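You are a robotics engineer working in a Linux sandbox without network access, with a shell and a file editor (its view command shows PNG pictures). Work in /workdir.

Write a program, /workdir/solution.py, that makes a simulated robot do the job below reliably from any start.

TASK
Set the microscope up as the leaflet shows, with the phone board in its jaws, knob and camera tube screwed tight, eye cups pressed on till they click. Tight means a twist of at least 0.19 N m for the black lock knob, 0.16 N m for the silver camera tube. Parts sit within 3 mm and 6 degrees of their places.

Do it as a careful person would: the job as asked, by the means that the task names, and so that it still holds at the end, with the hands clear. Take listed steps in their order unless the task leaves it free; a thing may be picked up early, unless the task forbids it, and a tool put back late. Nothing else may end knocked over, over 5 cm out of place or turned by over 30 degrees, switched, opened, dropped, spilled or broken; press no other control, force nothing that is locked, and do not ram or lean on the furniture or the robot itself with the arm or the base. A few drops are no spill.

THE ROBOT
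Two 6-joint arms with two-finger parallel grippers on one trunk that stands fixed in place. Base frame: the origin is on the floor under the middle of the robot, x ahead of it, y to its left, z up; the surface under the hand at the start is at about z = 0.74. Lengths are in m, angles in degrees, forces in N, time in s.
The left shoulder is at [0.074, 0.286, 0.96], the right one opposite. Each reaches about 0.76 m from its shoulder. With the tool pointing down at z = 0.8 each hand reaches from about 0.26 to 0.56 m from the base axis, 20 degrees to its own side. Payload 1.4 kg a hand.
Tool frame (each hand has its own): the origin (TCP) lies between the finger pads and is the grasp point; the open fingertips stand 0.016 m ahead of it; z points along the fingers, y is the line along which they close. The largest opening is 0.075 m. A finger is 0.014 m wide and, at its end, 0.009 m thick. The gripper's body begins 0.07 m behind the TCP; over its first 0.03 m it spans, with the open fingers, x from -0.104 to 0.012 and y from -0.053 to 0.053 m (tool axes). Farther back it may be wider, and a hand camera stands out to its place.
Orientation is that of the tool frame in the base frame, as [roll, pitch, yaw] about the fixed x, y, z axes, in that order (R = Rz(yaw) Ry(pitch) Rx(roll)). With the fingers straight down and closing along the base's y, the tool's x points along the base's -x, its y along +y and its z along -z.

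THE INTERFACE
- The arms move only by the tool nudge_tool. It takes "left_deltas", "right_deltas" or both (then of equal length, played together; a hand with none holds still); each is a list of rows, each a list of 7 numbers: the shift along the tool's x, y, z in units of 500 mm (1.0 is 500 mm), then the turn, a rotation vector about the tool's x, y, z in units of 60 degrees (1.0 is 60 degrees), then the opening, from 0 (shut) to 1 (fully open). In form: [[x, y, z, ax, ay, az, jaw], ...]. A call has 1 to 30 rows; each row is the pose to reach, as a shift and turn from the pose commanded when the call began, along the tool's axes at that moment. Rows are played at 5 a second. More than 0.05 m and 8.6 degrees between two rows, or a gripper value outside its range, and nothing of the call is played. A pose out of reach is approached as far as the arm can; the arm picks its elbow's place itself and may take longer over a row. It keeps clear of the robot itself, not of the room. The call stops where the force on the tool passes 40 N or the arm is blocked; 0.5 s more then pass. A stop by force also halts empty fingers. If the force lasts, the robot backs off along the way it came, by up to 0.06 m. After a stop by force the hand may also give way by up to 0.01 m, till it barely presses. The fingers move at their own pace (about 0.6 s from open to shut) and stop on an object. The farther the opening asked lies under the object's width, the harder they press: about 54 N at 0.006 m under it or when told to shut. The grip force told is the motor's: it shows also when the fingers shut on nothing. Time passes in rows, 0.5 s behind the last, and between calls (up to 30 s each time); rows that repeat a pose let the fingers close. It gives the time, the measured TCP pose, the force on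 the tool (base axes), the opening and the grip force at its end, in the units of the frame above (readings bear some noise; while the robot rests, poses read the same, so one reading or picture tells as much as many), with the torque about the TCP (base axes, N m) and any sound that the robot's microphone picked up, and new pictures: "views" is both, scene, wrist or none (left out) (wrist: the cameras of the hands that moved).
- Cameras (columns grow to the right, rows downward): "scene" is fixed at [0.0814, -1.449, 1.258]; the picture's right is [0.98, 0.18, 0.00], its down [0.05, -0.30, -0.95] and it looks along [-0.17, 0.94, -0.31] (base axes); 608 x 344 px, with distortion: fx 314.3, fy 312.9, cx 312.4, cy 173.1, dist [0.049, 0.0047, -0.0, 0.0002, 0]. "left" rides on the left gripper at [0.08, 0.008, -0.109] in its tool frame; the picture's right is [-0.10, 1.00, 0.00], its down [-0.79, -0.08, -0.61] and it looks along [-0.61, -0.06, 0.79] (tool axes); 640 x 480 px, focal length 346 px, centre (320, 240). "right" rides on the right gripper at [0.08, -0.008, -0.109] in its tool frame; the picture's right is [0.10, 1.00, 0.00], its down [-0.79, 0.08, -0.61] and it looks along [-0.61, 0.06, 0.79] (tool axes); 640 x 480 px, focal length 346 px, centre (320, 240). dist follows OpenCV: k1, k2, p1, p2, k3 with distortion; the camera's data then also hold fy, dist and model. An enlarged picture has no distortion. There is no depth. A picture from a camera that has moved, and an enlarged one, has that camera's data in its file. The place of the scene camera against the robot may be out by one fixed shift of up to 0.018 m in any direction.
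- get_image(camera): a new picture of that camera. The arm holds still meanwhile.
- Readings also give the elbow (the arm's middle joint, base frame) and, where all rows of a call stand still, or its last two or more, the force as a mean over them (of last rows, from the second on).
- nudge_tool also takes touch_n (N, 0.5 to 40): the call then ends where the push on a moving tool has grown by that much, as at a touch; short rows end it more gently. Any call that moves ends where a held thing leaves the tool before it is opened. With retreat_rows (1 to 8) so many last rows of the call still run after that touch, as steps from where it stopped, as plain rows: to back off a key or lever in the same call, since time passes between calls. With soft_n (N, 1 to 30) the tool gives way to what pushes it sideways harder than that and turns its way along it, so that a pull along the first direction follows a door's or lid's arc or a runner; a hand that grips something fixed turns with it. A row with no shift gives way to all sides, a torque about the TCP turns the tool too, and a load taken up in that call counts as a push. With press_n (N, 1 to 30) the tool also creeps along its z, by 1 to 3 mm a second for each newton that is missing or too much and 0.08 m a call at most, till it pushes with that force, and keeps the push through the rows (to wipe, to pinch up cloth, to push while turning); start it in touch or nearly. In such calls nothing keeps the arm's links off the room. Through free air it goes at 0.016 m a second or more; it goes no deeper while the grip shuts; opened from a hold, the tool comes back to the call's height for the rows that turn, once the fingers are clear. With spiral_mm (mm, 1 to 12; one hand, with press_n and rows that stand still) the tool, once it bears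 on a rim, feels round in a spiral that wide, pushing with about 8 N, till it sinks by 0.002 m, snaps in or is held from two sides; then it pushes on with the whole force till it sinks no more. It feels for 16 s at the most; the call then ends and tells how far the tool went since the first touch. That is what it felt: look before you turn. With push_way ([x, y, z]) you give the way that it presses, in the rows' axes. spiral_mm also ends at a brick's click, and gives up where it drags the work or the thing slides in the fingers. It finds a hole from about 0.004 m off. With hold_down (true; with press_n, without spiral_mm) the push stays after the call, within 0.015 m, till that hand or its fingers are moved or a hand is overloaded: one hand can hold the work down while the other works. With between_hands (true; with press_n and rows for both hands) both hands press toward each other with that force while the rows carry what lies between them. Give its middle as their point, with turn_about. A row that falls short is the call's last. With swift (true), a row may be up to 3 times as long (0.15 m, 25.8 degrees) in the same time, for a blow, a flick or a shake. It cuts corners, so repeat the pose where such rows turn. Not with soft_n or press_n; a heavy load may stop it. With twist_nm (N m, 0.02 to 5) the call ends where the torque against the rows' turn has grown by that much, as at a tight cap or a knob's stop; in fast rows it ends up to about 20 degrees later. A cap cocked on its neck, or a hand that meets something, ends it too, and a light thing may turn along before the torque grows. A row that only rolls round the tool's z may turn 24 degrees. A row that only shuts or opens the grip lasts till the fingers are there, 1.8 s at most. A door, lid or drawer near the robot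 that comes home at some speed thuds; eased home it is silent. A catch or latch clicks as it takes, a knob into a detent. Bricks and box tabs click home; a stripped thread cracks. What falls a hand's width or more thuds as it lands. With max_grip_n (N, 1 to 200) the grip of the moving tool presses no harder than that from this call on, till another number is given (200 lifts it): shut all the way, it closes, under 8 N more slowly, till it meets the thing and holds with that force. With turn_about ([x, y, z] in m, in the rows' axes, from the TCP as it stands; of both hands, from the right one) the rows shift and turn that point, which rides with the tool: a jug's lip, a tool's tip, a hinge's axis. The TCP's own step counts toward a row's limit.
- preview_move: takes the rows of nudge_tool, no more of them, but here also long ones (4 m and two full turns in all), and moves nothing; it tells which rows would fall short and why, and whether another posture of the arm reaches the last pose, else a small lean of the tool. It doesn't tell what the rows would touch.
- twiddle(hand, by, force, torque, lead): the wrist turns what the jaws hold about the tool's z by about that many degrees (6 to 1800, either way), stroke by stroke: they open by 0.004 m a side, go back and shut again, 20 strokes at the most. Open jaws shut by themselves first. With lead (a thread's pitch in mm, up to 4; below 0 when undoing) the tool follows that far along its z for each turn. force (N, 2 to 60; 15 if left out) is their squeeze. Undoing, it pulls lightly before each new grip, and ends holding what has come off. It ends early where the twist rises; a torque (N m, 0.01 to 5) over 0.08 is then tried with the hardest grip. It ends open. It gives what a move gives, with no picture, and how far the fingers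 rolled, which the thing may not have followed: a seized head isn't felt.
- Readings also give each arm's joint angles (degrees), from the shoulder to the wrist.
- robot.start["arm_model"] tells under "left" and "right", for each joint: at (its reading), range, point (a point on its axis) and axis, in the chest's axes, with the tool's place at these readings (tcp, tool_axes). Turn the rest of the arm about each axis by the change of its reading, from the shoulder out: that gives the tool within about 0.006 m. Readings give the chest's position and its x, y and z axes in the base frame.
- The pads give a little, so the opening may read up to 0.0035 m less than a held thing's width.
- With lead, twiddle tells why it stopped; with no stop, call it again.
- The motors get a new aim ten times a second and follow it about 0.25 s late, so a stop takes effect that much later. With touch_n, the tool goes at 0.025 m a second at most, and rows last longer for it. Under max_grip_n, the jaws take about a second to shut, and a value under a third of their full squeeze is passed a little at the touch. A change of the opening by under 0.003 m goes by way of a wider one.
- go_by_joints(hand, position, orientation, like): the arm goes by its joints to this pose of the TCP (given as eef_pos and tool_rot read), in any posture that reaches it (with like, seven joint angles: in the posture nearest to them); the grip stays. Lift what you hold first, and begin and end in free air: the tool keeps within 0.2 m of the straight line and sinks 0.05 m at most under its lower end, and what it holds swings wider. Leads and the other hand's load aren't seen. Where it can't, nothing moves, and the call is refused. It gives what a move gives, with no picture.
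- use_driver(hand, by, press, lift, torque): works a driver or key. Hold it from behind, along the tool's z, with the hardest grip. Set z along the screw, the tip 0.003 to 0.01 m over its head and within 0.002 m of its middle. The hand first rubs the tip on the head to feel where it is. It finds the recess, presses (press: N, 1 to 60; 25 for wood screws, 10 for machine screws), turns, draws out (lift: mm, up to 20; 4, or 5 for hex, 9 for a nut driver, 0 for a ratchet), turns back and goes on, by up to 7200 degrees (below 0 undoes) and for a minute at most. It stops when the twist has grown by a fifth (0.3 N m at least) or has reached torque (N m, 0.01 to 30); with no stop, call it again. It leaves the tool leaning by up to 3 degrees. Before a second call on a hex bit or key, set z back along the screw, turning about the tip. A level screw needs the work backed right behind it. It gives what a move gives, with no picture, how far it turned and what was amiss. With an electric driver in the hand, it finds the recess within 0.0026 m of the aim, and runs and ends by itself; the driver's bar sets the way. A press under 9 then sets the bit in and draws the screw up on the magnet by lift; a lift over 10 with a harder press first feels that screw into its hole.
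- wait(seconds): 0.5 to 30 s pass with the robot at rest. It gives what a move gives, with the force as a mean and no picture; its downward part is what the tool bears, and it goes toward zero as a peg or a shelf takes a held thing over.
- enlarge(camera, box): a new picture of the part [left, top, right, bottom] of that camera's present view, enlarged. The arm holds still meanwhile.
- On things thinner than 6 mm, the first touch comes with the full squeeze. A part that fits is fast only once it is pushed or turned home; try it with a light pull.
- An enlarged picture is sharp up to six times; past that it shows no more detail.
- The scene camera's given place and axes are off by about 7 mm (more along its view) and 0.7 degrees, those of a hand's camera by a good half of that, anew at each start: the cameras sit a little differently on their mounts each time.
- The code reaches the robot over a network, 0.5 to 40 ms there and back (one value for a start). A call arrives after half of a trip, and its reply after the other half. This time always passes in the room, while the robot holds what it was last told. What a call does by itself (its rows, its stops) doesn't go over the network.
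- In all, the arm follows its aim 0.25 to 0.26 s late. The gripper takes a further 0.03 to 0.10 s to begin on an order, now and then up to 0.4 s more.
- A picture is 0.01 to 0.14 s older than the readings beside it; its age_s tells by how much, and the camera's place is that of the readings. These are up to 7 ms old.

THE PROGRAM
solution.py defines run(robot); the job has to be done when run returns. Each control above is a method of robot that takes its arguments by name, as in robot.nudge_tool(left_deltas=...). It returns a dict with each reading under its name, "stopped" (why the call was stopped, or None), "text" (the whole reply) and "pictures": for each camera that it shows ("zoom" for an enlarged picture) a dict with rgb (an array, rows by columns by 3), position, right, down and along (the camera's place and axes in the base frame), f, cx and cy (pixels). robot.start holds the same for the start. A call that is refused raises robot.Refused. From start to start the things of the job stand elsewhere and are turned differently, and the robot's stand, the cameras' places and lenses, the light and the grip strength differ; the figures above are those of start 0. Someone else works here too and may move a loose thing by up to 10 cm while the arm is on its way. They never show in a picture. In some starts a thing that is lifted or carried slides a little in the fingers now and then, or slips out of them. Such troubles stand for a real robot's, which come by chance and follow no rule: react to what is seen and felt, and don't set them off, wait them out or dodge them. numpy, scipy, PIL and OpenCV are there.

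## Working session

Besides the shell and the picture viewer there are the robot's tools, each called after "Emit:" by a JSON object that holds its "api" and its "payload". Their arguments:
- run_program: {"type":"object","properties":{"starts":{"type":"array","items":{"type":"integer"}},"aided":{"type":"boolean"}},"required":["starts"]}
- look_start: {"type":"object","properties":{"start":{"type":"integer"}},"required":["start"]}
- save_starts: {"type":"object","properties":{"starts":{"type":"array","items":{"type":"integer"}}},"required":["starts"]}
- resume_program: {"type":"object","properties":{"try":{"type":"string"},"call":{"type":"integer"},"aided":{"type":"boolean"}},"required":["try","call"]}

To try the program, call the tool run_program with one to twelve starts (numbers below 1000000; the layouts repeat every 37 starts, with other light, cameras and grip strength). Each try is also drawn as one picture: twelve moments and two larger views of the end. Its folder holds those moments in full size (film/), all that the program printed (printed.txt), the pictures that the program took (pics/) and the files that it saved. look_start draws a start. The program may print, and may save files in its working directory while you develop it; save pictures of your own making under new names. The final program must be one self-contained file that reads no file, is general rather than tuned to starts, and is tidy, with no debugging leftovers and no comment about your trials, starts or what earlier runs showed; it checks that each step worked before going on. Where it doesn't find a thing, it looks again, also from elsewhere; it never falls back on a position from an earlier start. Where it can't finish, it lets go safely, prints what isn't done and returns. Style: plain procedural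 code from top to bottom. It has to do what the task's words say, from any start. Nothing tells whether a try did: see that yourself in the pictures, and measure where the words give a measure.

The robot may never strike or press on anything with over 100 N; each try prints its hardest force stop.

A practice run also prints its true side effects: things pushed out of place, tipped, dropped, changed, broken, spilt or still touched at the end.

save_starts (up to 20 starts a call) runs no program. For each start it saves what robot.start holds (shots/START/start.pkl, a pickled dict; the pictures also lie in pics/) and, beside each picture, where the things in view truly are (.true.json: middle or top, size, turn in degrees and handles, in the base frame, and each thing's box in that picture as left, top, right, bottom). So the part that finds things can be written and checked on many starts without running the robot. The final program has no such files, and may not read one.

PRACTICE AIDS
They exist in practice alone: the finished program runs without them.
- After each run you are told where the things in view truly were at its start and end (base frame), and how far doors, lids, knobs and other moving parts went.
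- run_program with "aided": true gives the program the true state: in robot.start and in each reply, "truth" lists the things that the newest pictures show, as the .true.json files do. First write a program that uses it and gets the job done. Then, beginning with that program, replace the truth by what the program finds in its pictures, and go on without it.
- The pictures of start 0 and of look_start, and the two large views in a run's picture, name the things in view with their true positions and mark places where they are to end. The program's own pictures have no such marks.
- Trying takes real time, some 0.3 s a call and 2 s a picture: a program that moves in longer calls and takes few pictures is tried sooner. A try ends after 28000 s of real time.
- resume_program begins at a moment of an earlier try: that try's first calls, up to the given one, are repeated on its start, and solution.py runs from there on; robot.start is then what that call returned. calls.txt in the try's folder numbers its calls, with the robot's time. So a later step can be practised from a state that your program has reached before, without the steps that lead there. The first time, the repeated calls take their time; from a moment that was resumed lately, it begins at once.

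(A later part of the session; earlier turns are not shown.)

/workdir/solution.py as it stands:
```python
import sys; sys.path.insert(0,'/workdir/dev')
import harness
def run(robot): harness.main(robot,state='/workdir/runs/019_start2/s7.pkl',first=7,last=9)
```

```bash
cd /workdir && cat src/80_move.py src/90_run.py dev/harness.py
```

```text
# ----------------------------------------------------------------------------------------------
# Moving: rows are worked out in joint space, with the joints' friction and sag made up for
# ----------------------------------------------------------------------------------------------

SOFTNESS = np.array([0.7, 0.7, 0.7, 4.0, 4.0, 4.0])  # degrees that each joint yields to a N m


class Trouble(Exception):
    """A step did not go as it should."""


def hear(world, reply):
    for hand in HANDS:
        note_joints(world, hand, joints_for(hand, tool_read(reply, hand)))
        world[hand].update(width=reply[hand + "_width"], torque=np.array(reply[hand + "_wrist_torque"]))
    return reply


def sag_of(world, hand, q):
    """By how many degrees the load in the hand pulls the joints down."""
    return SOFTNESS * (weight_torques(hand, q, world[hand]["load"]) - weight_torques(hand, q))


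def lag_of(world, hand, q):
    """By how many degrees the joints trail their aims; their friction grows with the weight that they bear."""
    torques = np.abs(weight_torques(hand, q, world[hand]["load"]))
    return world[hand]["lag"] + np.array([0, 0.09, 0.1, 0, 0, 0]) * torques


def play(world, hand, aims, **options):
    """Sends the arm through these joint aims, one to a row; gives the last reply."""
    arm, aims = world[hand], np.array(aims)
    while len(aims):
        steps = inverse(forward(hand, arm["aim"])) @ forward(hand, aims[:30])
        count = max(1, int(np.cumprod(angle_of(steps) < 150).sum()))
        rows = np.c_[steps[:, :3, 3] / 0.5, Rotation.from_matrix(steps[:, :3, :3]).as_rotvec(degrees=True) / 60,
                     np.full(len(steps), arm["jaw"])]
        reply = hear(world, world["robot"].nudge_tool(**{hand + "_deltas": rows[:count].tolist()}, **options))
        if reply["stopped"]:
            arm.update(aim=arm["read"], adrift=True)
            break
        arm["aim"], aims = aims[count - 1], aims[count:]
    return reply


def jump(world, hand, q):
    """An absolute move to a posture near by. It sets the arm's aim anew, which is not known after a stop."""
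    arm = world[hand]
    aim = q - sag_of(world, hand, q)
    tool = forward(hand, aim)
    try:
        hear(world, world["robot"].go_by_joints(
            hand=hand, position=tool[:3, 3].tolist(), like=np.insert(aim, 2, 0).tolist(),
            orientation=Rotation.from_matrix(tool[:3, :3]).as_euler("xyz", degrees=True).tolist()))
        arm.update(aim=aim, adrift=False)
    except world["robot"].Refused:
        pass


def set_jaws(world, hand, width, **options):
    world[hand]["jaw"] = float(np.clip(width / OPENING, 0, 1))
    return play(world, hand, [world[hand]["aim"]] * 4, **options)


def travel(world, hand, goal):
    """Goes through free air to a posture, once the other arm is out of the way."""
    arm, other = world[hand], HANDS[hand == "left"]
    if goal is not PARK and np.abs(world[other]["read"] - PARK).max() > 5:
        travel(world, other, PARK)
    for attempt in range(3):
        rows = find_route(world, hand, goal)
        if rows is None:
            break
        if arm["adrift"] and len(rows):
            skipped = min(3 * attempt, len(rows) - 1)
            jump(world, hand, rows[skipped] if skipped else arm["read"])
            rows = rows[skipped:]
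        rows = np.vstack([arm["read"], rows])
        if len(rows) > 3:
            rows = np.vstack([rows[0], 0.65 * rows[0] + 0.35 * rows[1], rows[1:-1], 0.35 * rows[-2] + 0.65 * rows[-1], rows[-1]])
        ahead = np.diff(rows, axis=0)
        aims = rows[1:] + lag_of(world, hand, goal) * np.clip(ahead / 0.1, -1, 1) * 0.7 - [sag_of(world, hand, q) for q in rows[1:]]
        if len(aims):
            play(world, hand, aims)
        if np.abs(arm["read"] - goal).max() < 3 and not arm["adrift"]:
            return
        arm["adrift"] = True
    arm["failures"].append(goal)
    raise Trouble("the arm found no free way")


def run_up(lag, aim, way):
    """Rows that back the joints off and bring them to their aim at a steady pace, which friction upsets least."""
    pace = np.array([0.2, 0.5, 0.5, 0.5, 0.5, 0.5])
    return [aim - way * back for back in [2 * lag + 3.2 * pace] * 2 + [2 * pace, pace, 0]]


def learn_lag(arm, goal, way):
    """After a move through free air: joints that fell short of their goal trail more than was thought."""
    arm["lag"] += 0.12 * np.clip(way * (goal - arm["read"]), -0.5, 0.5)


def follow(world, hand, tools, from_afar=False, **options):
    """Takes the tool truly through these poses, a row to each after the first."""
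    arm, q = world[hand], reading_for(world, hand, tools)
    ways = np.sign(np.diff(q, axis=0)) * (np.ptp(q, axis=0) > 0.12)
    sag, lag = sag_of(world, hand, q[-1]), lag_of(world, hand, q[-1])
    lead = [q[0] + ways[0] * lag - sag]
    if from_afar:
        ways = np.where(ways == 0, 1, ways)
        lead = run_up(lag, q[0] + ways[0] * lag - sag, ways[0])
    lead = list(rows_between(hand, arm["aim"], lead[0], 0.02, 5)) + lead[1:]
    reply = play(world, hand, lead + list(q[1:] + ways * lag - sag), **options)
    if from_afar and not arm["load"]:
        learn_lag(arm, q[-1], ways[-1])
    return reply


def glide(world, hand, start, end, pace=0.006, from_afar=False, **options):
    """A straight move of the tool at so many metres a row, which slows down at its end."""
    twist = to_twist(inverse(start) @ end)
    step = 1 / max(norm(twist[:3]) / pace, np.degrees(norm(twist[3:])) / 3, 1)
    slow = min(step, 0.55 / (np.ptp(reading_for(world, hand, np.array([start, end])), axis=0).max() + 1e-6))
    parts = np.r_[np.linspace(0, 1 - 2 * slow, int(1 / step) + 2), 1 - slow, 1] if slow < 0.25 else np.linspace(0, 1, int(1 / slow) + 2)
    return follow(world, hand, np.array([start @ from_twist(twist * part) for part in parts]), from_afar, **options)


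def trim(world, hand, tool):
    """Moves the joints that are farthest from where they should be for this pose."""
    arm = world[hand]
    off = reading_for(world, hand, tool) - arm["read"]
    aim = arm["read"] + (off + np.sign(off) * lag_of(world, hand, arm["read"])) * (np.abs(off) > 0.2) - sag_of(world, hand, arm["read"])
    play(world, hand, [aim - 0.6 * off, aim])


def withdraw(world, hand, way, pace=0.008):
    """A straight move from where the tool stands by this shift in the base frame."""
    tool = tool_of(world, hand)
    return glide(world, hand, tool, pose(None, way) @ tool, pace)


def line_up(world, hand, tool, corners, way, play_left):
    """Sets the other joints so that the shoulder alone will bring these points of the tool to their places.

    Gives the shoulder's reading for that and by how much the points will then miss across the way."""
    arm = world[hand]
    goal = reading_for(world, hand, tool)
    points = apply(tool, corners)
    motions = np.radians(joint_motions(hand, goal)[0])
    slopes = motions[:3] + np.cross(motions[3:].T, points[:, None]).transpose(0, 2, 1)
    centre = slopes.mean(0)
    sides = np.where(np.linalg.solve(motions, np.r_[-way, 0, 0, 0]) < 0, -1.0, 1.0)
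    for attempt in range(9):
        off = arm["read"] - goal
        off[1] = 0
        off[1] = -(way @ centre @ off) / (way @ centre[:, 1])
        misses = slopes @ off
        miss = norm(misses - np.outer(misses @ way, way)).max()
        allowed = play_left * (1 + attempt / 8)
        if (miss < allowed and np.abs(off[3:]).max() < 0.8) or attempt == 8:
            return goal[1] + off[1], miss
        swing = norm(np.moveaxis(slopes - centre, 2, 0)).max(1) * np.abs(off)
        redo = np.r_[[False] * 3, ((swing > 0.5 * allowed) | (np.abs(off) > 0.6))[3:]]
        wrist = off[3:] * ~redo[3:]
        wanted = goal + np.r_[-np.linalg.solve(centre[:, :3], centre[:, 3:] @ wrist), wrist]
        redo[[0, 2]] = np.abs(arm["read"] - wanted)[[0, 2]] * norm(centre.T)[[0, 2]] > 0.35 * allowed
        redo[0] |= not redo.any()
        lag = lag_of(world, hand, goal)
        aim = np.where(redo, wanted + sides * lag, arm["read"]) - sag_of(world, hand, goal)
        play(world, hand, run_up(lag, aim, sides * redo))
        learn_lag(arm, wanted, sides * redo)


def take_view(world, hand):
    arm = world[hand]
    reply = play(world, hand, [arm["aim"]] * 2, views="wrist")
    return dict(make_view(reply["pictures"][hand], camera_of(world, hand)), hand=hand, width=arm["width"], q=arm["read"])


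def view_of(world, hand, target, *wish):
    """Goes to look at a place; gives a list with the picture, which is empty if the arm cannot see it."""
    for q in viewpoints(world, hand, np.array(target), *wish)[:2]:
        try:
            travel(world, hand, q)
            return [take_view(world, hand)]
        except Trouble:
            continue
    return []


# ----------------------------------------------------------------------------------------------
# The leaflet's steps
# ----------------------------------------------------------------------------------------------

EYE_TUBES = [BODY_HEAD @ mm(x, 0, -22) for x in (30, -30)]
# The part, what it goes on, its seats there, and how many millimetres it slides in.
STEPS = [
    ("plate", "base", [mm(0, -33.5, 20)], 4.2),
    ("jaw", "plate", [turn("z", spin) @ mm(-39.4, 0, 1) for spin in (0, 180)], 9),
    ("board", "plate", [mm(z=19)], 9),
    ("lamp", "base", [mm(x, 33.5, 21) for x in (72, -72)], 17),
    ("column", "base", [mm(0, 71.5, 20)], 46),
    ("sleeve", "column", [mm(z=46)], 100),
    ("arm", "column", [mm(z=94)], 52),
    ("knob", "column", [mm(z=152)], 2),
    ("body", "arm", [mm(0, -105, -19.3)], 39),
    ("tube", "body", [mm(0, 20, 95.5)], 2),
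    ("camera", "tube", [mm(z=14)], 20),
    ("eyepiece", "body", EYE_TUBES, 22),
    ("cup", "eyepiece", [mm(z=45.5)], 6.5),
]


def free_seats(world, kind, host_kind, poses):
    return [(host, at) for host in world["things"] if host["kind"] == host_kind for at in poses
            if not any(t["fitted"] and t["on"] is host and t["kind"] == kind and misfit(t, at)[0] < 0.01 for t in world["things"])]


def do_step(world, kind, host_kind, poses, depth):
    """Fits all parts of a kind, trying again after each trouble."""
    troubles = 0
    while parts := [t for t in world["things"] if t["kind"] == kind and not t["fitted"]]:
        try:
            fit_one(world, parts, free_seats(world, kind, host_kind, poses), depth * MM)
        except Trouble as trouble:
            print(f"Trying again: {trouble}.")
            troubles += 1
            if troubles > 2 or "no way" in str(trouble):
                raise


def run(robot):
    world = new_world(robot)
    try:
        survey(world)
        for step in STEPS:
            do_step(world, *step)
    except Trouble as trouble:
        print(f"Not done: {trouble}.")
"""dev harness: execs src, logs to log.txt, saves states. CONFIG comes from solution.py"""
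import sys, traceback, copy
sys.path.insert(0,'/workdir/dev')
import lib
from lib import *
G=lib.__dict__
class Wrap:
    def __init__(s,r,n=0): s.r=r; s.n=n; s.start=r.start; s.Refused=r.Refused; s.last=None; s.truth={}; s.rec=[]
    def __getattr__(s,k):
        f=getattr(s.r,k)
        def g(**kw):
            s.n+=1
            try: r=f(**kw)
            except s.r.Refused as e: say('REFUSED',k,str(e)[:200]); raise
            s.last=r
            for t in r.get('truth') or []: s.truth[t['name'],len([1 for u in r['truth'][:r['truth'].index(t)] if u['name']==t['name']])]=t
            if r.get('stopped'): say('STOPPED',r['stopped'][:90])
            snd=[l for l in r['text'].split('\n') if 'sound' in l.lower() or 'heard' in l.lower()]
            if snd: say('SOUND',snd)
            return r
        return g
R=None; T0=time.time()
def say(*a):
    with open('log.txt','a') as f: print(f"[{R.n if R else 0} {time.time()-T0:.0f}s]",*a,file=f)
def f1(v,k=1): return ' '.join(f'{x*k:.1f}' for x in np.ravel(v))
def f2(v,k=1): return ' '.join(f'{x*k:.2f}' for x in np.ravel(v))
def tw(t): return f1(t[:3],1e3)+' | '+f1(np.degrees(t[3:]))
def strip(w):
    w=dict(w); w['robot']=None; return w
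def dump(w,name): pickle.dump((R.n if R else 0,strip(w)),open(name+'.pkl','wb'))
def load(path,robot=None):
    n,w=pickle.load(open(path,'rb')); w['robot']=robot
    for t in w['things']: t['shape']=shape_of(t['kind'])
    for h in HANDS:
        if w[h]['lag'][1]>.8: w[h]['lag']=LAG.copy()
    return n,w
def wrap(name,after=None,before=None):
    f=G[name]
    def g(*a,**k):
        if before: before(*a,**k)
        r=f(*a,**k)
        if after: after(r,*a,**k)
        return r
    G[name]=g
def truth_err(w,t):
    T=[u for u in (R.last.get('truth') or []) if NAME.get(u['name'])==t['kind']]
    if not T: return ''
    d=min((middle_of(w,t)-u['centre'] for u in T),key=norm)
    return ' err '+f1(d,1e3)
def hooks():
    def b_study(w,v,first=(),others=True):
        if others and 'n' not in v:
            v['n']=R.n; ww=strip(w); ww['things']=None
            pickle.dump((dict(v,tones=None),copy.deepcopy([dict(t,shape=None,on=(t['on']['slot'] if isinstance(t['on'],dict) else t['on'])) for t in w['things']]),ww),open(f'v{R.n}.pkl','wb'))
    def a_study(fits,w,v,first=(),others=True):
        if not others and not len(first)==1 or 'n' not in v: return
        by={t['slot']:t for t in w['things']}
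        say(' look',' ; '.join((by[s]['kind']+(' None' if f is None else f" {f['fit']:.2f}/{f['surprise']:.1f}"+(f" [{tw(f['moved'])}]{truth_err(w,by[s])}" if by[s] in first and (not by[s]['fitted'] and by[s]['kind']!='base') else truth_err(w,by[s]) if by[s]['kind']=='base' else ''))) for s,f in fits.items() if by[s] in first))
    wrap('study',a_study,b_study)
    def a_play(r,w,h,aims,**o):
        R.rec.append((R.n,h,np.array(aims),w[h]['read'],w[h]['load'],r[h+'_force'],r[h+'_wrist_torque'],w[h]['width']))
        if np.abs(w[h]['read']-aims[-1]).max()>6 and not r['stopped']: say('FAR',f1(aims[-1]-w[h]['read']),r['stopped'])
    wrap('play',a_play)
    wrap('match',lambda r,v,sc,i,*a:i==0 and 'n' not in v and len(sc)>20 and 'paints' not in v and say(' grip',r and (f2(r['fit']),'slid',f1(r['slid']))))
    wrap('height_over',lambda r,*a:say(' h',f1(r,1e3)))
    wrap('line_up',lambda r,w,h,*a:say(' line_up miss',f2(r[1],1e3)))
    def a_follow(r,w,h,tools,*a,**k):
        if len(tools)>5 and angle_of(inverse(tools[0])@tools[4])>25 and not r['stopped']: return
        say(' follow',f1(norm(tools[-1][:3,3]-tools[0][:3,3]),1e3),'off(world)',f1(tool_of(w,h)[:3,3]-tools[-1][:3,3],1e3),'ang',f1(angle_of(inverse(tools[-1])@tool_of(w,h))),'F',f1(r[h+'_force']))
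    wrap('follow',a_follow)
    wrap('trim',lambda r,w,h,t:say(' trim',f1(tool_of(w,h)[:3,3]-t[:3,3],1e3)))
    wrap('next_move',lambda r,w,t,g:say('MOVE',t['kind'],r and (r['hand'],round(r['price'],2),[tuple(map(int,l)) for l in r['legs']],'tilt',round(float(angle_between(r['tool'][:3,2],-UP))),f1(reading_for(w,r['hand'],r['tool'])))))
    wrap('set_jaws',lambda r,w,h,*a,**k:sys._getframe(2).f_code.co_name!='screw_home' and say(' jaws',f1(w[h]['width'],1e3),f1(r[h+'_gripper_force'])))
    wrap('settle',lambda r,w,t,*a:say('FOUND',t['kind'],f1(middle_of(w,t),1e3),'tilt',round(float(angle_between(t['at'][:3,2],UP)))))
    wrap('twist_on',lambda r,*a:say(' twist',f2(r)))
    wrap('best_stroke',lambda r,w,*a:say('STROKE',r[0],len(r[1]),'tilt',round(float(angle_between(r[1][0][:3,2],-UP)))))
    wrap('put_aside',None,lambda w,t,a:say('PUT ASIDE',t['kind']))
    wrap('find_again',None,lambda w,t:say('FIND AGAIN',t['kind']))
    def b_search(w,views,kinds,*a,**k):
        if kinds is PARTS or len(kinds)==1 and kinds[0] in PARTS: pickle.dump(([{k:v[k] for k in('rgb','camera','f','centre','size','hand','width','q')} for v in views],strip(w)),open(f'search{R.n}.pkl','wb'))
    wrap('search',None,b_search)
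    G['print']=lambda *a:(say('PRINT',*a),print(*a))
def main(robot,state=None,first=0,last=99,extra=None,skip=()):
    global R
    R=Wrap(robot); hooks()
    try:
        if state: R.n,w=load(state,R)
        else:
            w=new_world(R); G['survey'](w); dump(w,'s0'); say('STATE s0 missing',[t['kind'] for t in w['things'] if t['lost']])
        for i,step in list(enumerate(STEPS))[first:last]:
            if i in skip: continue
            G['do_step'](w,*step); dump(w,f's{i+1}'); say(f'STATE s{i+1} after',step[0])
        if extra: extra(w)
    except Exception:
        say(traceback.format_exc()); print(traceback.format_exc()[-120:])
    pickle.dump(R.rec,open('rec.pkl','wb'))
```

```bash
cd /workdir && cat src/85_work.py
```

```text
# ----------------------------------------------------------------------------------------------
# Working: finding, picking up, fitting and checking
# ----------------------------------------------------------------------------------------------

BENCH = ((0.14, 0.76), (-0.66, 0.58))
SURROUNDINGS = ((0.3, 0.95), (-0.5, 0.8))
PARTS = tuple(GRIPS)
# How many millimetres off its aim a part may come down on its place, where that is not one.
LEEWAY = {"plate": 0.45, "jaw": 0.4, "board": 0.5, "knob": 0.6, "tube": 0.6, "column": 1.5, "sleeve": 1.3, "arm": 1.5, "body": 1.5}
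# For the threads: the twist that counts as tight (N m), and how far the part goes down as it is screwed on (mm).
THREADS = {"knob": (0.19, 7), "tube": (0.16, 5)}
STROKE_STEP, SPARE_STEPS = 7.5, 3


def sweep(world):
    """Pictures of the whole bench from well above it."""
    views = []
    for hand, lanes in (("right", (-0.42, -0.12)), ("left", (0.36, 0.06))):
        for y, xs in zip(lanes, ((0.25, 0.44, 0.62), (0.62, 0.44, 0.25))):
            for x in xs:
                views += view_of(world, hand, (x, y, TABLE), 0.42, 0.0, 10)
    return views


def survey(world):
    """Finds all things, and learns the errors of the arms and cameras on the way."""
    world["floor"] = TABLE + 0.17
    views = sweep(world)
    for hand in HANDS:
        for view in [v for v in views if v["hand"] == hand][:3]:
            study_fingers(world, view)
    review(world, views, [])
    if not search(world, views, ["base"], BENCH, rough=True):
        raise Trouble("the base was not found")
    base = present(world, "base")[0]
    for hand in HANDS:
        for aside, tilt, roll in ((0, 10, -80), (0, 10, 80), (45 * SIDE[hand], 40, 0)):
            views += view_of(world, hand, middle_of(world, base), 0.33, bearing(hand, middle_of(world, base)) + aside, tilt, roll)
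    worth = -norm(np.array([v["camera"][:3, 3] for v in views]) - middle_of(world, base))
    review(world, [views[k] for k in np.argsort(-worth)], [base])
    review(world, views, search(world, views, ["tray"], BENCH, rough=True))
    review(world, views, search(world, views, ["body", "arm", "plate"], BENCH))
    search(world, views, BYSTANDERS, SURROUNDINGS)
    review(world, views, search(world, views, PARTS, BENCH))
    world["floor"] = TABLE


def nearest_hand(place):
    return "left" if place[1] > 0 else "right"


def look_round(world, place, distance):
    """Pictures of a place from three sides, one after the other."""
    for far, aside, tilt in ((1, 0, 15), (1.3, 50, 32), (1.2, -50, 32)):
        hand = nearest_hand(place)
        yield from view_of(world, hand, place, far * distance, bearing(hand, place) + aside, tilt)


def seen_anew(world, thing):
    """Looks at a thing from other sides; tells whether it is near where it is believed to be."""
    loosen(world, thing, *((2, 2, 3, 3) if thing["on"] else (6, 0.1, 0.1, 3)))
    return any(believable(study(world, view, [thing]).get(thing["slot"]))
               for view in look_round(world, middle_of(world, thing), 0.17 + thing["shape"]["radius"]))


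def find_again(world, thing):
    """Looks for a lost thing where it last was, then round that place, and then all over the bench."""
    thing["lost"] = False
    if (thing["on"] or thing["kind"] == "base") and seen_anew(world, thing):
        return
    known, last = not np.allclose(thing["at"], np.eye(4)), middle_of(world, thing) * [1, 1, 0] + [0, 0, TABLE]
    world["floor"] = TABLE + {"base": 0.27, "column": 0.16, "body": 0.13}.get(thing["kind"], 0.07)
    thing.update(lost=True, on=None, fitted=False)
    hunt = functools.partial(search, world, kinds=[thing["kind"]], any_way=thing["kind"] != "base", rough=thing["kind"] == "base")
    try:
        views = []
        for view in look_round(world, last, 0.3 + thing["shape"]["radius"]) if known else ():
            study(world, view)
            views.append(view)
            region = np.clip(last[:2, None] + np.array([-0.07, 0.07]) * len(views), *np.array(BENCH).T[..., None])
            if len(views) > 1 and hunt(views, region=region):
                break
        else:
            views += sweep(world)
            hunt(views, region=BENCH)
    finally:
        world["floor"] = TABLE
    if thing["lost"]:
        raise Trouble(f"the {thing['kind']} was not found")
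    review(world, views, [thing])


def look_at(world, hand, *things):
    """Takes a picture and learns from it; tells for each of these things whether it is where it was believed."""
    fits = study(world, take_view(world, hand), things)
    return [believable(fits.get(thing["slot"])) for thing in things]


def grip_spread(thing, *sizes):
    """A covariance, in a held thing's axes, from deviations in mm and degrees along and about the tool's axes."""
    to_own = adjoint(inverse(thing["at"]))
    return to_own @ np.diag(np.r_[np.array(sizes[:3]) * MM, np.radians(sizes[3:])] ** 2) @ to_own.T


def let_go(world, thing, on=None):
    hand = thing["on"]
    hand_over(world, thing, on)
    world[hand]["load"] = 0.0
    set_jaws(world, hand, min(thing["width"] + 0.011, OPENING))
    withdraw(world, hand, -BACK_OFF * tool_of(world, hand)[:3, 2])


def still_held(world, thing):
    """Checks the grip by its width; a thing that has gone is given up as lost."""
    hand = thing["on"]
    if world[hand]["width"] < thing["width"] - 0.006:
        hand_over(world, thing, None)
        world[hand]["load"] = 0.0
        thing["lost"] = True
        raise Trouble(f"the {thing['kind']} left the fingers")


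def reach_round(world, thing, hand, tool, width):
    """Brings the open fingers round a thing, as this tool pose has it, after a close look; gives the pose taken."""
    arm, planned = world[hand], tool
    grasp = inverse(place_of(world, thing)) @ tool
    arm["jaw"] = float(loose_width(width) / OPENING)
    travel(world, hand, reading_for(world, hand, tool @ shift(z=-BACK_OFF)))
    loosen(world, thing, *((0.5, 0.5, 0.3, 1) if thing["on"] else (2, 0.3, 0.3, 3)))
    if not look_at(world, hand, thing)[0]:
        thing["lost"] = True
        raise Trouble(f"the {thing['kind']} is not where it was")
    tools = place_of(world, thing) @ likenesses(thing["kind"]) @ grasp
    tool = tools[angle_of(inverse(planned) @ tools).argmin()]
    glide(world, hand, tool @ shift(z=0.008 - BACK_OFF), tool, from_afar=True)
    for slack in (1, 1.3, 2.4):
        off = to_twist(inverse(tool) @ tool_of(world, hand))
        if (np.abs(off[:3]) < slack * np.array([0.002, 0.002, 0.0014])).all():
            return tool
        if slack > 2 or norm(off[:3]) > 0.008:
            arm["failures"].append(arm["read"])
            withdraw(world, hand, -BACK_OFF * tool[:3, 2])
            thing["lost"] = True
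            raise Trouble(f"the fingers did not get round the {thing['kind']}")
        trim(world, hand, tool)


def pick_up(world, thing, move):
    hand, arm = move["hand"], world[move["hand"]]
    tool = reach_round(world, thing, hand, move["tool"], move["width"])
    grasp = inverse(place_of(world, thing)) @ tool
    set_jaws(world, hand, 0, max_grip_n=25 if thing["kind"] == "board" else 200)
    if not -0.0045 < arm["width"] - move["width"] < 0.002:
        set_jaws(world, hand, loose_width(max(arm["width"], move["width"])))
        withdraw(world, hand, -BACK_OFF * tool[:3, 2])
        thing["lost"] = True
        raise Trouble(f"the fingers did not close on the {thing['kind']} as they should")
    centred = inverse(grasp @ from_twist(to_twist(inverse(tool) @ tool_of(world, hand)) * [1, 0, 1, 0, 1, 0]))
    hand_over(world, thing, hand)
    thing.update(width=move["width"], fitted=False)
    world["spread"][slots(thing), slots(thing)] += grip_spread(thing, 0.6, 3, 0.4, 4, 1.2, 4)
    suppose(world, thing, centred, grip_spread(thing, 30, 0.25, 30, 0.5, 60, 0.5))
    arm["load"] = KINDS[thing["kind"]][2]
    withdraw(world, hand, move["station"]["way"] * (move["station"]["travel"] + 0.03), 0.006)
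    check_grip(world, thing, fresh=True)


def check_grip(world, thing, *others, fresh=False):
    """Sees whether a thing has slid in the fingers, and how far; tells whether any of the others was seen."""
    still_held(world, thing)
    view = take_view(world, thing["on"])
    things = [thing] + [t for t in present(world) if t is not thing]
    wide = grip_spread(thing, 3, 0.3, 3, 0.7, 7, 0.7)
    fit = match(view, scene_of(world, view, things), 0, wide)
    slid = believable(fit) and fit["slid"] > (4 if fresh else 1.3)
    if slid:
        world["spread"][slots(thing), slots(thing)] += wide * min(fit["slid"] / 6, 1) ** 2
    fits = study(world, view, others + (thing,) * bool(slid or fresh))
    return any(believable(fits.get(other["slot"])) for other in others)


def foot_of(thing):
    """The corners of the end with which a thing goes into its place, in its own axes."""
    at, form, half, low, _ = thing["shape"]["solids"][0]
    return apply(at, [(x * half[0], y * half[1], low) for x in (-1, 1) for y in (-1, 1)] if form == "square" else [(0, 0, low)])


def height_over(world, thing, seat):
    """How far a thing's foot is above its seat, along the seat's z."""
    return apply(inverse(seat) @ place_of(world, thing), foot_of(thing).mean(0))[2] - foot_of(thing)[0, 2]


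def lower_into(world, thing, move):
    """Brings a held thing over its station and puts it in, trying beside its first aim if it meets the rim."""
    hand, stop = move["hand"], move["station"]
    arm, host, depth, way = world[hand], stop["host"], stop["travel"], stop["way"]
    seat_on_host = inverse(place_of(world, host)) @ move["tool"] @ thing["at"]
    aside = move["tool"][:3, 1]
    onward = np.cross(aside, way)

    def tool_at(height):
        return pose(None, offset) @ place_of(world, host) @ seat_on_host @ shift(z=height) @ inverse(thing["at"])

    def height():
        return height_over(world, thing, place_of(world, host) @ seat_on_host)

    offset = np.zeros(3)
    travel(world, hand, reading_for(world, hand, tool_at(depth + 0.002)) - [0, 1.7, 0, 0, 0, 0])
    for attempt, (x, y) in enumerate(((0, 0), (1.2, 0), (-1.2, 0), (0, 0.9), (0, -0.9), (2.4, 0), (-2.4, 0))):
        offset = (x * onward + y * aside) * MM
        if attempt in (0, 1, 3, 5):
            stack = stack_under(host)
            loosen(world, stack[-1], 0.3, 0.01, 0.01, 0.2)
            if not check_grip(world, thing, *stack):
                stack[-1]["lost"] = True
                raise Trouble(f"the {stack[-1]['kind']} is not where it was")
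        shoulder, _ = line_up(world, hand, tool_at(depth), apply(thing["at"], foot_of(thing)), way, LEEWAY.get(thing["kind"], 1) * MM)
        aim = arm["read"] - sag_of(world, hand, arm["read"])
        steps = np.arange(arm["read"][1], shoulder + 0.5, 0.4)[1:] - arm["read"][1]
        play(world, hand, [aim + np.eye(6)[1] * (lag_of(world, hand, arm["read"])[1] + step) for step in [0, *steps]])
        glide(world, hand, tool_at(depth - 0.002), tool_at(max(depth - 0.013, -0.006)), 0.003)
        if height() < max(depth - 0.006, 0.3 * depth, 0.0022):
            if depth > 0.007:
                glide(world, hand, tool_at(height() - 0.002), tool_at(-0.006), 0.005)
            if height() < 0.0022:
                return True
        still_held(world, thing)
        glide(world, hand, tool_of(world, hand), tool_at(depth + 0.014))
    arm["failures"].append(arm["read"])
    return False


def set_down(world, thing, move):
    """Sets a held thing on the table."""
    hand, seat = move["hand"], move["tool"] @ thing["at"]
    travel(world, hand, reading_for(world, hand, shift(z=0.03) @ move["tool"]))
    check_grip(world, thing)
    tool = seat @ inverse(thing["at"])
    glide(world, hand, shift(z=0.02) @ tool, shift(z=-0.003) @ tool, 0.004, from_afar=True)
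    let_go(world, thing)
    loosen(world, thing, 1.5, 1, 2, 3)
    thing["sunk"] = 0.0
    look_at(world, hand, thing)


def misfit(thing, seat):
    """How many metres and degrees a thing on its host is from this seat."""
    off = inverse(seat) @ thing["at"]
    middle = thing["shape"]["middle"]
    return norm(apply(off, middle) - middle), angle_of(off @ likenesses(thing["kind"])).min() \
        if KINDS[thing["kind"]][1] != ROUND else angle_between(off[:3, 2], UP)


def seat_stations(world, kind, seats, depth):
    return [dict(station(place_of(world, host) @ at, host, depth, (place_of(world, host) @ at)[:3, 2]),
                 twist=30 * (kind in THREADS)) for host, at in seats]


def put_aside(world, thing, away_from):
    """Carries a thing to a free place on the table, well away from these places; tells whether there was a way."""
    for _ in range(6):
        goals = [stop for stop in resting_stations(world, thing) if stop["host"] is None and
                 norm(away_from - stop["at"][:3, 3]).min() > 0.17]
        move = next_move(world, thing, goals) if goals else None
        if move is None:
            return False
        carry_out(world, thing, move)
        if any(move["station"] is goal for goal in goals):
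            return True
    return False


def make_room(world, thing, goals):
    """Moves the loose part away that stands in the way of a thing; tells whether there was one."""
    ends = np.array([middle_of(world, thing), goals[0]["at"][:3, 3]])
    near = [(norm(ends - middle_of(world, t)).min(), t) for t in present(world, *PARTS) if t is not thing and not t["fitted"]]
    for distance, other in sorted(near, key=lambda pair: pair[0])[:6]:
        other["lost"] = True
        helps = distance < 0.25 and next_move(world, thing, goals)
        other["lost"] = False
        if helps and put_aside(world, other, ends):
            return True
    return False


def stroke_room(world, thing, hand, tools, width):
    """For tool poses round a thing, whether the hand can take each."""
    q = reading_for(world, hand, tools)
    free = slack_of(q) > 3
    if free.any():
        free[free] = room_at(world, hand, q[free], width, thing, far=0.01) > 0.003
    return free


def best_stroke(world, thing, seat):
    """The hand and the tool poses of a long and steady clockwise stroke on a thing at this seat."""
    grasps, widths, prices = grasps_of(thing["kind"])
    spins, best = turn("z", -np.arange(0, 360, STROKE_STEP)), (0, None, None)
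    for k in np.argsort(-np.abs(grasps[:, 2, 2])):
        worth = (0.4 - 0.6 * grasps[k, 2, 2]) * (1 - 0.3 * prices[k])
        for hand in HANDS if grasps[k, 2, 2] < -0.2 and worth * 27 > best[0] else ():
            tools = seat @ spins @ grasps[k]
            free = stroke_room(world, thing, hand, tools, loose_width(widths[k]))
            runs = np.cumprod([np.roll(free, -n) for n in range(27)], 0).sum(0)
            if worth * runs.max() > best[0] and runs.max() > SPARE_STEPS + 3:
                best = worth * runs.max(), hand, np.roll(tools, -runs.argmax(), 0)[:runs.max() - SPARE_STEPS]
    if best[1] is None:
        raise Trouble(f"no way was found to turn the {thing['kind']}")
    return best[1:]


def start_thread(world, thing):
    """Turns a held thing that rests on its thread, pressing a little, as far as the hand can go."""
    hand, at = thing["on"], place_of(world, thing)
    tools = at @ shift(z=-0.003) @ turn("z", -np.arange(0, 120, STROKE_STEP)) @ inverse(thing["at"])
    free = stroke_room(world, thing, hand, shift(z=0.003) @ tools, thing["width"])
    follow(world, hand, tools[:max(np.cumprod(free[1:]).sum() + 1, 4)])


def twist_on(world, hand, reply, seat):
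    """The torque with which a thing at this seat resists being turned clockwise, with the joints' friction in it."""
    lever = tool_of(world, hand)[:3, 3] - seat[:3, 3]
    return (reply[hand + "_wrist_torque"] + np.cross(lever, reply[hand + "_force"])) @ seat[:3, 2]


def tighten(world, hand, reply, seat, least):
    """Turns on in small steps till the twist is well over what is asked; tells whether it came to that."""
    arm = world[hand]
    for _ in range(round(SPARE_STEPS * STROKE_STEP / 2.5)):
        if twist_on(world, hand, reply, seat) > least + 0.25:
            return True
        tool = tool_of(world, hand)
        step = np.diff(reading_for(world, hand, np.array([tool, seat @ turn("z", -2.5) @ inverse(seat) @ tool])), axis=0)[0]
        reply = play(world, hand, [arm["aim"] + step / 2, arm["aim"] + step])
    return twist_on(world, hand, reply, seat) > least + 0.2


def screw_home(world, thing, seat):
    """Screws a thing that sits on its thread down to this pose on its host, stroke by stroke, till it is tight."""
    host, width, least = thing["on"], GRIPS[thing["kind"]][0][1] * MM, THREADS[thing["kind"]][0]
    hand, tools = best_stroke(world, thing, place_of(world, host) @ seat)
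    entry = slack_of(reading_for(world, hand, shift(z=0.007) @ tools @ shift(z=-BACK_OFF))).argmax()
    stroke = inverse(place_of(world, host) @ seat) @ tools
    arm, tight, away = world[hand], False, True
    for strokes_left in range(int(10 * 360 / STROKE_STEP / (len(tools) - 1)), -1, -1):
        if away:
            reach_round(world, thing, hand, shift(z=thing["at"][2, 3] - seat[2, 3]) @ tools[entry], width)
        home = place_of(world, host) @ seat
        tools = home @ stroke
        glide_round(world, hand, tools, 0)
        set_jaws(world, hand, 0, max_grip_n=200)
        gripped = abs(arm["width"] - width) < 0.003
        if gripped:
            reply = follow(world, hand, tools, twist_nm=0.33)
            if reply["stopped"] or twist_on(world, hand, reply, home) > 0.25:
                tight = tighten(world, hand, reply, home, least)
        away = tight or arm["adrift"] or not gripped or not strokes_left
        set_jaws(world, hand, loose_width(width))
        if away:
            glide_round(world, hand, tools, entry)
            withdraw(world, hand, -BACK_OFF * tool_of(world, hand)[:3, 2])
            put_thing(world, thing, seat @ mm(z=3 * (not tight)), spread_of(1, 3, 2, 2), host)
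        if tight:
            return check_place(world, thing, hand)
    raise Trouble(f"the {thing['kind']} does not get tight")


def glide_round(world, hand, tools, last):
    """Follows a row of tool poses from the one that the tool is nearest to up to the one with this number."""
    first = angle_of(inverse(tool_of(world, hand)) @ tools).argmin()
    if first != last:
        follow(world, hand, tools[np.linspace(first, last, abs(first - last) + 1).astype(int)])


def check_place(world, thing, hand):
    """Looks at a thing that has just been let go."""
    thing["lost"] = not (look_at(world, hand, thing)[0] or seen_anew(world, thing))


def carry_out(world, thing, move):
    """Picks a thing up, or leaves it at a station, as the move says."""
    stop = move["station"]
    if thing["on"] not in HANDS:
        pick_up(world, thing, move)
    elif stop["host"] is None:
        set_down(world, thing, move)
    elif lower_into(world, thing, move):
        if thing["kind"] in THREADS:
            start_thread(world, thing)
        let_go(world, thing, stop["host"])
        put_thing(world, thing, inverse(place_of(world, stop["host"])) @ stop["at"], spread_of(1, 1.5, 2, 2), stop["host"])
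        thing["sunk"] = stop["travel"]
        check_place(world, thing, move["hand"])
    else:
        raise Trouble(f"the {thing['kind']} did not go in")


def sits_at(thing, host, seat):
    """Whether a thing is at this seat; one with a thread may be anywhere along it."""
    if thing["lost"] or thing["on"] is not host:
        return False
    if thing["kind"] in THREADS:
        gap, angle = misfit(thing, seat @ shift(z=(inverse(seat) @ thing["at"])[2, 3]))
        return gap < 0.003 and angle < 6
    gap, angle = misfit(thing, seat)
    return gap < 0.002 and angle < 4


def make_fast(world, thing, seat):
    """Tightens a thing that is at its seat, if it has a thread, and counts it as fitted."""
    if thing["kind"] in THREADS:
        seat = seat @ mm(z=-THREADS[thing["kind"]][1])
        screw_home(world, thing, seat)
        if thing["lost"] or misfit(thing, seat)[0] > 0.003:
            raise Trouble(f"the {thing['kind']} is tight but not home")
    suppose(world, thing, seat, spread_of(0.3, 0.2, 0.3, 0.4))
    thing["fitted"] = True


def fit_one(world, parts, seats, depth):
    """Brings one of these parts to one of these seats, each a host and a pose on it, changing the grip if need be."""
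    for _ in range(10):
        for thing in [stack_under(seats[0][0])[-1], *parts]:
            if thing["lost"]:
                find_again(world, thing)
        for thing, (host, seat) in itertools.product(parts, seats):
            if sits_at(thing, host, seat):
                return make_fast(world, thing, seat)
        goals = seat_stations(world, parts[0]["kind"], seats, depth)
        for thing in [t for t in parts if t["on"] in HANDS] or parts:
            if move := next_move(world, thing, goals):
                carry_out(world, thing, move)
                parts = [thing]
                break
        else:
            if not make_room(world, thing, goals):
                raise Trouble(f"no way was found to bring the {thing['kind']} to its place")
    raise Trouble(f"the {parts[0]['kind']} did not get to its place")
```

```bash
cd /workdir && cat src/40_fit.py; cat dev/show.py dev/lg.py dev/mock.py
```

```text
# ----------------------------------------------------------------------------------------------
# Seeing: the shapes' edges are laid over a picture and pulled onto the edges found there
# ----------------------------------------------------------------------------------------------

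def make_view(picture, camera):
    """A picture with its camera's pose. Colours are kept as brightness and two colour differences."""
    rgb = picture["rgb"].astype(np.float32)
    return {"rgb": picture["rgb"], "tones": cv2.GaussianBlur(tones_of(rgb), (0, 0), 0.7), "camera": camera,
            "f": float(picture["f"]), "centre": np.array([picture["cx"], picture["cy"]], float) - 0.5,
            "size": np.array(rgb.shape[1::-1])}


def tones_of(rgb):
    mix = np.array([[0.333, 0.6, -0.35], [0.334, -0.6, -0.35], [0.333, 0.0, 0.7]], np.float32)
    return (np.sqrt(rgb + 6) * 20).astype(np.float32) @ mix


def project(view, local):
    return local[..., :2] / np.maximum(local[..., 2:], 1e-3) * view["f"] + view["centre"]


def rays_of(view, pixels):
    return np.concatenate([(pixels - view["centre"]) / view["f"], np.ones(pixels.shape[:-1] + (1,))], -1)


def in_frame(view, pixels, border=3):
    (x, y), (width, height) = np.moveaxis(pixels, -1, 0), view["size"] - 1
    return np.minimum(np.minimum(x, width - x), np.minimum(y, height - y)) >= border


def sample(image, pixels):
    flat = pixels.reshape(len(pixels), -1, 2).astype(np.float32)
    values = cv2.remap(image, flat, None, cv2.INTER_LINEAR, borderMode=cv2.BORDER_REPLICATE)
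    return values.reshape(pixels.shape[:-1] + image.shape[2:])


def cast(scene, rays):
    """Depth, paint, normal and owner of what each ray meets first; scene lists (shape, pose in the camera)."""
    depth, paint = np.full(len(rays), np.inf), np.full(len(rays), PAINT["table"])
    normal, owner = np.zeros((len(rays), 3)), np.full(len(rays), -1)
    ways = unit(rays)
    for index, (shape, at) in enumerate(scene):
        middle = apply(at, shape["middle"])
        near = np.flatnonzero(middle @ middle - np.maximum(ways @ middle, 0) ** 2 < shape["radius"] ** 2)
        if not len(near):
            continue
        corners, normals = apply(at, shape["points"])[shape["faces"]], shape["normals"] @ at[:3, :3].T
        offsets = (normals * corners[:, 0]).sum(1)
        front = np.flatnonzero(offsets < 0)
        walls = np.cross(corners[front], np.roll(corners[front], -1, 1)).astype(np.float32)
        some = rays[near].astype(np.float32)
        inside = some @ walls[:, 0].T <= 0
        for k in (1, 2, 3):
            inside &= some @ walls[:, k].T <= 0
        ray, face = np.nonzero(inside)
        ray, face = near[ray], front[face]
        hit = offsets[face] / np.minimum((rays[ray] * normals[face]).sum(1), -1e-9)
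        np.minimum.at(depth, ray, hit)
        first = hit == depth[ray]
        ray, face = ray[first], face[first]
        paint[ray], normal[ray], owner[ray] = shape["paints"][face], normals[face], index
    return depth, paint, normal, owner


def outline(view, scene, index, most=350):
    """Points along the visible edges of one member of the scene, with the change of colour due across them."""
    shape, at = scene[index]
    points = apply(at, shape["points"])
    front = ((shape["normals"] @ at[:3, :3].T) * points[shape["faces"][:, 0]]).sum(1) < 0
    a, b = front[shape["sides"]].T
    ends = points[shape["edges"]]
    flat = project(view, ends)
    outside = ((flat < 0).all(1) | (flat > view["size"]).all(1)).any(1)
    edges = np.flatnonzero(((a != b) | (a & shape["sharp"])) & (ends[..., 2] > 0.02).all(1) & ~outside)
    lengths = np.minimum(norm(flat[edges, 1] - flat[edges, 0]), 900)
    if lengths.sum() < 12:
        return None
    run = np.cumsum(lengths)
    gap = max(2.0, run[-1] / (2.5 * most))
    marks = np.arange(0.7, run[-1], gap)
    which = np.searchsorted(run, marks)
    edges, part = edges[which], 1 - (run[which] - marks) / lengths[which]
    local = ends[edges, 0] + part[:, None] * (ends[edges, 1] - ends[edges, 0])
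    pixels = project(view, local)
    across = unit(flat[edges, 1] - flat[edges, 0])[:, ::-1] * [1, -1]
    keep = in_frame(view, pixels)
    if keep.sum() < 6:
        return None
    edges, part, local, pixels, across = (v[keep] for v in (edges, part, local, pixels, across))
    wide = 2 + 0.0015 * view["f"] / np.maximum(local[:, 2:], 0.05)
    probes = np.stack([pixels, pixels - 1.2 * across, pixels + 1.2 * across, pixels - wide * across, pixels + wide * across])
    depth, paint, normal, owner = (v.reshape(5, len(pixels), *v.shape[1:])
                                   for v in cast(scene, rays_of(view, probes).reshape(-1, 3)))
    clear = depth[0] > local[:, 2] - 0.0006
    seam = (paint[1] == paint[2]) & ((normal[1] * normal[2]).sum(1) > 0.93) & \
        (np.abs(np.minimum(depth[1], 9) - np.minimum(depth[2], 9)) < 0.004)
    hidden = ((owner != index) & (depth < local[:, 2] - 0.002))[1:].any(0)
    if shape["paints"][0] == PAINT["hand"]:
        hidden |= (owner[1] == owner[2]) | (apply(inverse(at), local)[:, 2] < -0.045)
    else:
        hidden |= (paint[1:] == PAINT["hand"]).any(0) & np.isin(paint[1:3], (PAINT["black"], PAINT["hand"])).all(0)
    keep = clear & ~seam & ~hidden & (owner[1:3] == index).any(0)
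    if keep.sum() < 6:
        return None
    tones = tones_of(PALETTE)
    return {"points": apply(inverse(at), local[keep]), "pixels": pixels[keep], "across": across[keep],
            "change": (tones[paint[2]] - tones[paint[1]])[keep], "edges": edges[keep], "part": part[keep],
            "border": (owner[1] != owner[2])[keep], "length": keep.sum() * gap,
            "shown": keep.sum() / (keep | (hidden & ~seam)).sum() * in_frame(view, project(view, points), 0).mean()}


def edge_strength(slopes, change):
    """How well slopes of colour across an edge agree with the change that is due there."""
    due = norm(change)[:, None]
    along = (slopes * unit(change)[:, None]).sum(-1)
    size = norm(slopes)
    return np.where(due > 45, np.maximum(along, 0) * np.clip(along / (size + 1e-6), 0, 1), size)


def find_edges(view, line, reach):
    """For each outline point, the three best edges within reach across it: their offsets and their worth."""
    steps = np.arange(-reach - 2, reach + 3.0)
    along = line["across"][:, ::-1] * [1, -1]
    spots = line["pixels"][:, None] + steps[:, None] * line["across"][:, None]
    profile = sum(sample(view["tones"], spots + k * along[:, None]) for k in (-1.5, 0, 1.5)) / 3
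    strength = edge_strength((profile[:, 2:] - profile[:, :-2]) / 2, line["change"])
    before, peak, after = strength[:, :-2], strength[:, 1:-1], strength[:, 2:]
    offsets = steps[2:-2] + 0.5 * (after - before) / np.maximum(2 * peak - before - after, 1e-6)
    enough = np.maximum(0.06 * norm(line["change"]), 2.5)[:, None]
    worth = np.where((peak > before) & (peak >= after) & (peak > 0.9) & in_frame(view, spots[:, 2:-2], 1),
                     peak ** 2 / (peak ** 2 + enough ** 2), 0)
    best = np.argsort(-worth, 1)[:, :3]
    return np.clip(np.take_along_axis(offsets, best, 1), -99, 99), np.take_along_axis(worth, best, 1)


def find_shift(view, line, reach, doubt):
    """The shift of the whole outline that meets the most edges, told in the form of find_edges."""
    step = max(2, int(reach / 12))
    slopes = cv2.GaussianBlur(view["tones"], (0, 0), 0.6 * step)
    right, down = (cv2.Sobel(slopes, -1, *order, scale=step / 8) for order in ((1, 0), (0, 1)))
    grid = np.arange(-(reach // step), reach // step + 1) * step
    shifts = np.stack(np.meshgrid(grid, grid), -1).reshape(-1, 2)
    few = slice(None, None, len(line["pixels"]) // 120 + 1)
    spots, across, change = line["pixels"][few, None] + shifts, line["across"][few, None], line["change"][few]
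    strength = edge_strength(sample(right, spots) * across[..., :1] + sample(down, spots) * across[..., 1:], change)
    enough = np.maximum(0.1 * norm(change), 3)[:, None]
    met = np.where(in_frame(view, spots), strength / (strength + enough), 0.15)
    score = np.average(met, 0, sureness(change)) - 0.01 * (norm(shifts) / doubt) ** 2
    return (line["across"] @ shifts[score.argmax()])[:, None], np.ones((len(line["pixels"]), 1))


def sureness(change):
    """Edges between two colours are sure to show; those between faces of one colour may not."""
    return np.clip(norm(change) / 90, 0.3, 1)


def edge_slopes(view, line, at):
    """How the outline's points move across their edges for a small motion of the thing in its own axes."""
    local = apply(at, line["points"])
    pull = np.c_[line["across"], -(line["across"] * local[:, :2]).sum(1) / local[:, 2]] * view["f"] / local[:, 2:]
    own = pull @ at[:3, :3]
    return np.c_[own, np.cross(line["points"], own)]


def edge_misses(view, line, at, found, scale):
    """Each outline point's miss in pixels to the edge that suits it best, and the weight of that pair."""
    moved = ((project(view, apply(at, line["points"])) - line["pixels"]) * line["across"]).sum(1)
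    misses = found[0] - moved[:, None]
    weights = found[1] / (1 + (misses / scale) ** 2) ** 2
    pick = weights.argmax(1)[:, None]
    return np.take_along_axis(misses, pick, 1)[:, 0], np.take_along_axis(weights, pick, 1)[:, 0]


def match(view, scene, index, spread, most=200):
    """Fits one member of the scene, whose pose is known to within spread, to the picture's edges."""
    shape, start = scene[index]
    scene, at, prior = list(scene), start, np.linalg.inv(spread)
    line = outline(view, scene, index, most // 2)
    if line is None:
        return None
    slopes = edge_slopes(view, line, at)
    doubt = np.sqrt(np.percentile(((slopes @ spread) * slopes).sum(1), 80))
    grain = np.hypot(0.7, 0.00025 * view["f"] / max(apply(at, shape["middle"])[2], 0.05))
    stages = [(0, 6)] * int(doubt > 2.5 * grain) + [(18, 8)] * int(doubt > 10 * grain) + \
        [(8, 4)] * int(doubt > 1.5 * grain) + [(4, 2), (2.5, 1.2)]
    for reach, scale in stages:
        found = find_edges(view, line, round(reach * grain)) if reach else \
            find_shift(view, line, int(min(3 * doubt, 130)), doubt)
        for _ in range(4):
            miss, weight = edge_misses(view, line, at, found, scale * grain)
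            slopes = edge_slopes(view, line, at)
            trust = weight * min(1, 70 / len(miss)) / (0.6 * scale * grain) ** 2
            information, pull = slopes.T @ (slopes * trust[:, None]), slopes.T @ (trust * miss)
            step = np.linalg.solve(information + prior, pull - prior @ to_twist(inverse(start) @ at))
            at = at @ from_twist(step)
        scene[index] = shape, at
        line = outline(view, scene, index, most)
        if line is None:
            return None
    weight = edge_misses(view, line, at, find_edges(view, line, round(2.5 * grain)), 2 * grain)[1]
    moved = to_twist(inverse(start) @ at)
    softer = np.linalg.inv(np.eye(6) + information @ model_spread(shape, at))
    tempered = np.linalg.solve(softer @ information + prior, softer @ (information + prior) @ moved)
    slid = norm(project(view, apply(at, line["points"])) - project(view, apply(start, line["points"]))).mean()
    return {"at": at, "information": softer @ information, "moved": tempered, "surprise": np.sqrt(tempered @ prior @ tempered),
            "fit": np.average(weight, weights=sureness(line["change"])), "shown": line["shown"],
            "length": line["length"], "slid": slid}


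def model_spread(shape, at):
    """How far a fit is out because the shape is not quite the thing's; its distance, told by its size, is out most."""
    middle = apply(at, shape["middle"])
    spread = np.diag([0.0001 ** 2] * 3 + [(0.00025 / shape["radius"]) ** 2] * 3)
    spread[:3, :3] += np.outer(middle, middle) * (0.0004 / shape["radius"]) ** 2
    to_own = adjoint(inverse(at) @ pose(None, middle))
    return to_own @ spread @ to_own.T
"""show.py run n1 n2 .. [-z zoom] : views with the belief after study"""
import sys; sys.path.insert(0,'/workdir/dev')
from lib import *
def load_view(run,n):
    v,things,w=pickle.load(open(f'/workdir/runs/{run}/v{n}.pkl','rb'))
    v['tones']=cv2.GaussianBlur(tones_of(v['rgb'].astype(np.float32)),(0,0),.7)
    by={t['slot']:t for t in things}
    for t in things:
        t['shape']=shape_of(t['kind'])
        if isinstance(t['on'],int): t['on']=by[t['on']]
    w['things']=things
    return v,w
def overlay(v,w,up=2,box=(160,110,480,350),lines=True):
    v['camera']=camera_of(w,v['hand'])
    th=[t for t in present(w) if in_sight(v,t['shape'],inverse(v['camera'])@place_of(w,t))]
    sc=scene_of(w,v,th)
    im=draw(v,sc,range(len(th)) if lines else [],up=up)
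    return im[box[1]*up:box[3]*up,box[0]*up:box[2]*up]
if __name__=='__main__':
    a=sys.argv[1:]; box=(200,120,440,300); W=520
    if a[0]=='-w': a=a[1:]; box=(0,0,640,480)
    if a[0]=='-m': a=a[1:]; box=(140,70,500,340)
    ims=[]
    for n in a[1:]:
        raw=n.endswith('r'); n=n.rstrip('r')
        v,w=load_view(a[0],n); study(w,v,[t for t in w['things'] if t['on'] and not t['fitted']])
        ims.append((n,overlay(v,w,1 if box[2]==640 else 2,box,not raw)))
    tile(ims,2 if len(ims)>1 else 1,W)
"""lg.py RUN [from_call] [to_call] : compact log"""
import sys,re
L=open(f'/workdir/runs/{sys.argv[1]}/log.txt').read().split('\n'); a=int(sys.argv[2]) if len(sys.argv)>2 else 0; b=int(sys.argv[3]) if len(sys.argv)>3 else 1e9
out=[];last=None;n=0
for l in L:
    m=re.match(r'\[(\d+) (\d+)s\] +(.*)',l)
    if m: n=int(m[1]); t=m[3].replace('np.float64','').replace("'",'')
    if not a<=n<=b: continue
    if not m: out.append(l[:200]); continue
    k=t.split(' ')[0]
    if k in('twist','h','trim','line_up','jaws','grip') and out: 
        out[-1]+=(' '+t.split(' ',1)[1] if k==last and k in('twist','h') else ' | '+t)
    else: out.append(f'{n} {t[:200]}')
    last=k
print('\n'.join(out))
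"""kinematic mock for syntax checks"""
from lib import *
import lay
def truth_world(s):
    R=Mock(); R.start=pickle.load(open(f'/workdir/shots/{s}/start.pkl','rb')); w=new_world(R)
    for h in HANDS: w[h]['read']=w[h]['aim']=PARK
    for t in lay.things(s):
        k=NAME.get(t['name'])
        th=next((x for x in w['things'] if x['lost'] and x['kind']==k),None)
        if th is None: continue
        at=tpose(t)
        if t['tilt']:
            rest=min(rest_poses(k),key=lambda r:abs(angle_between(r[:3,2],UP)-t['tilt']))
            at=shift(*t['centre'][:2],t['foot_top_z'][0])@turn('z',t['yaw'])@rest
        settle(w,th,at,at,1)
    return w
```

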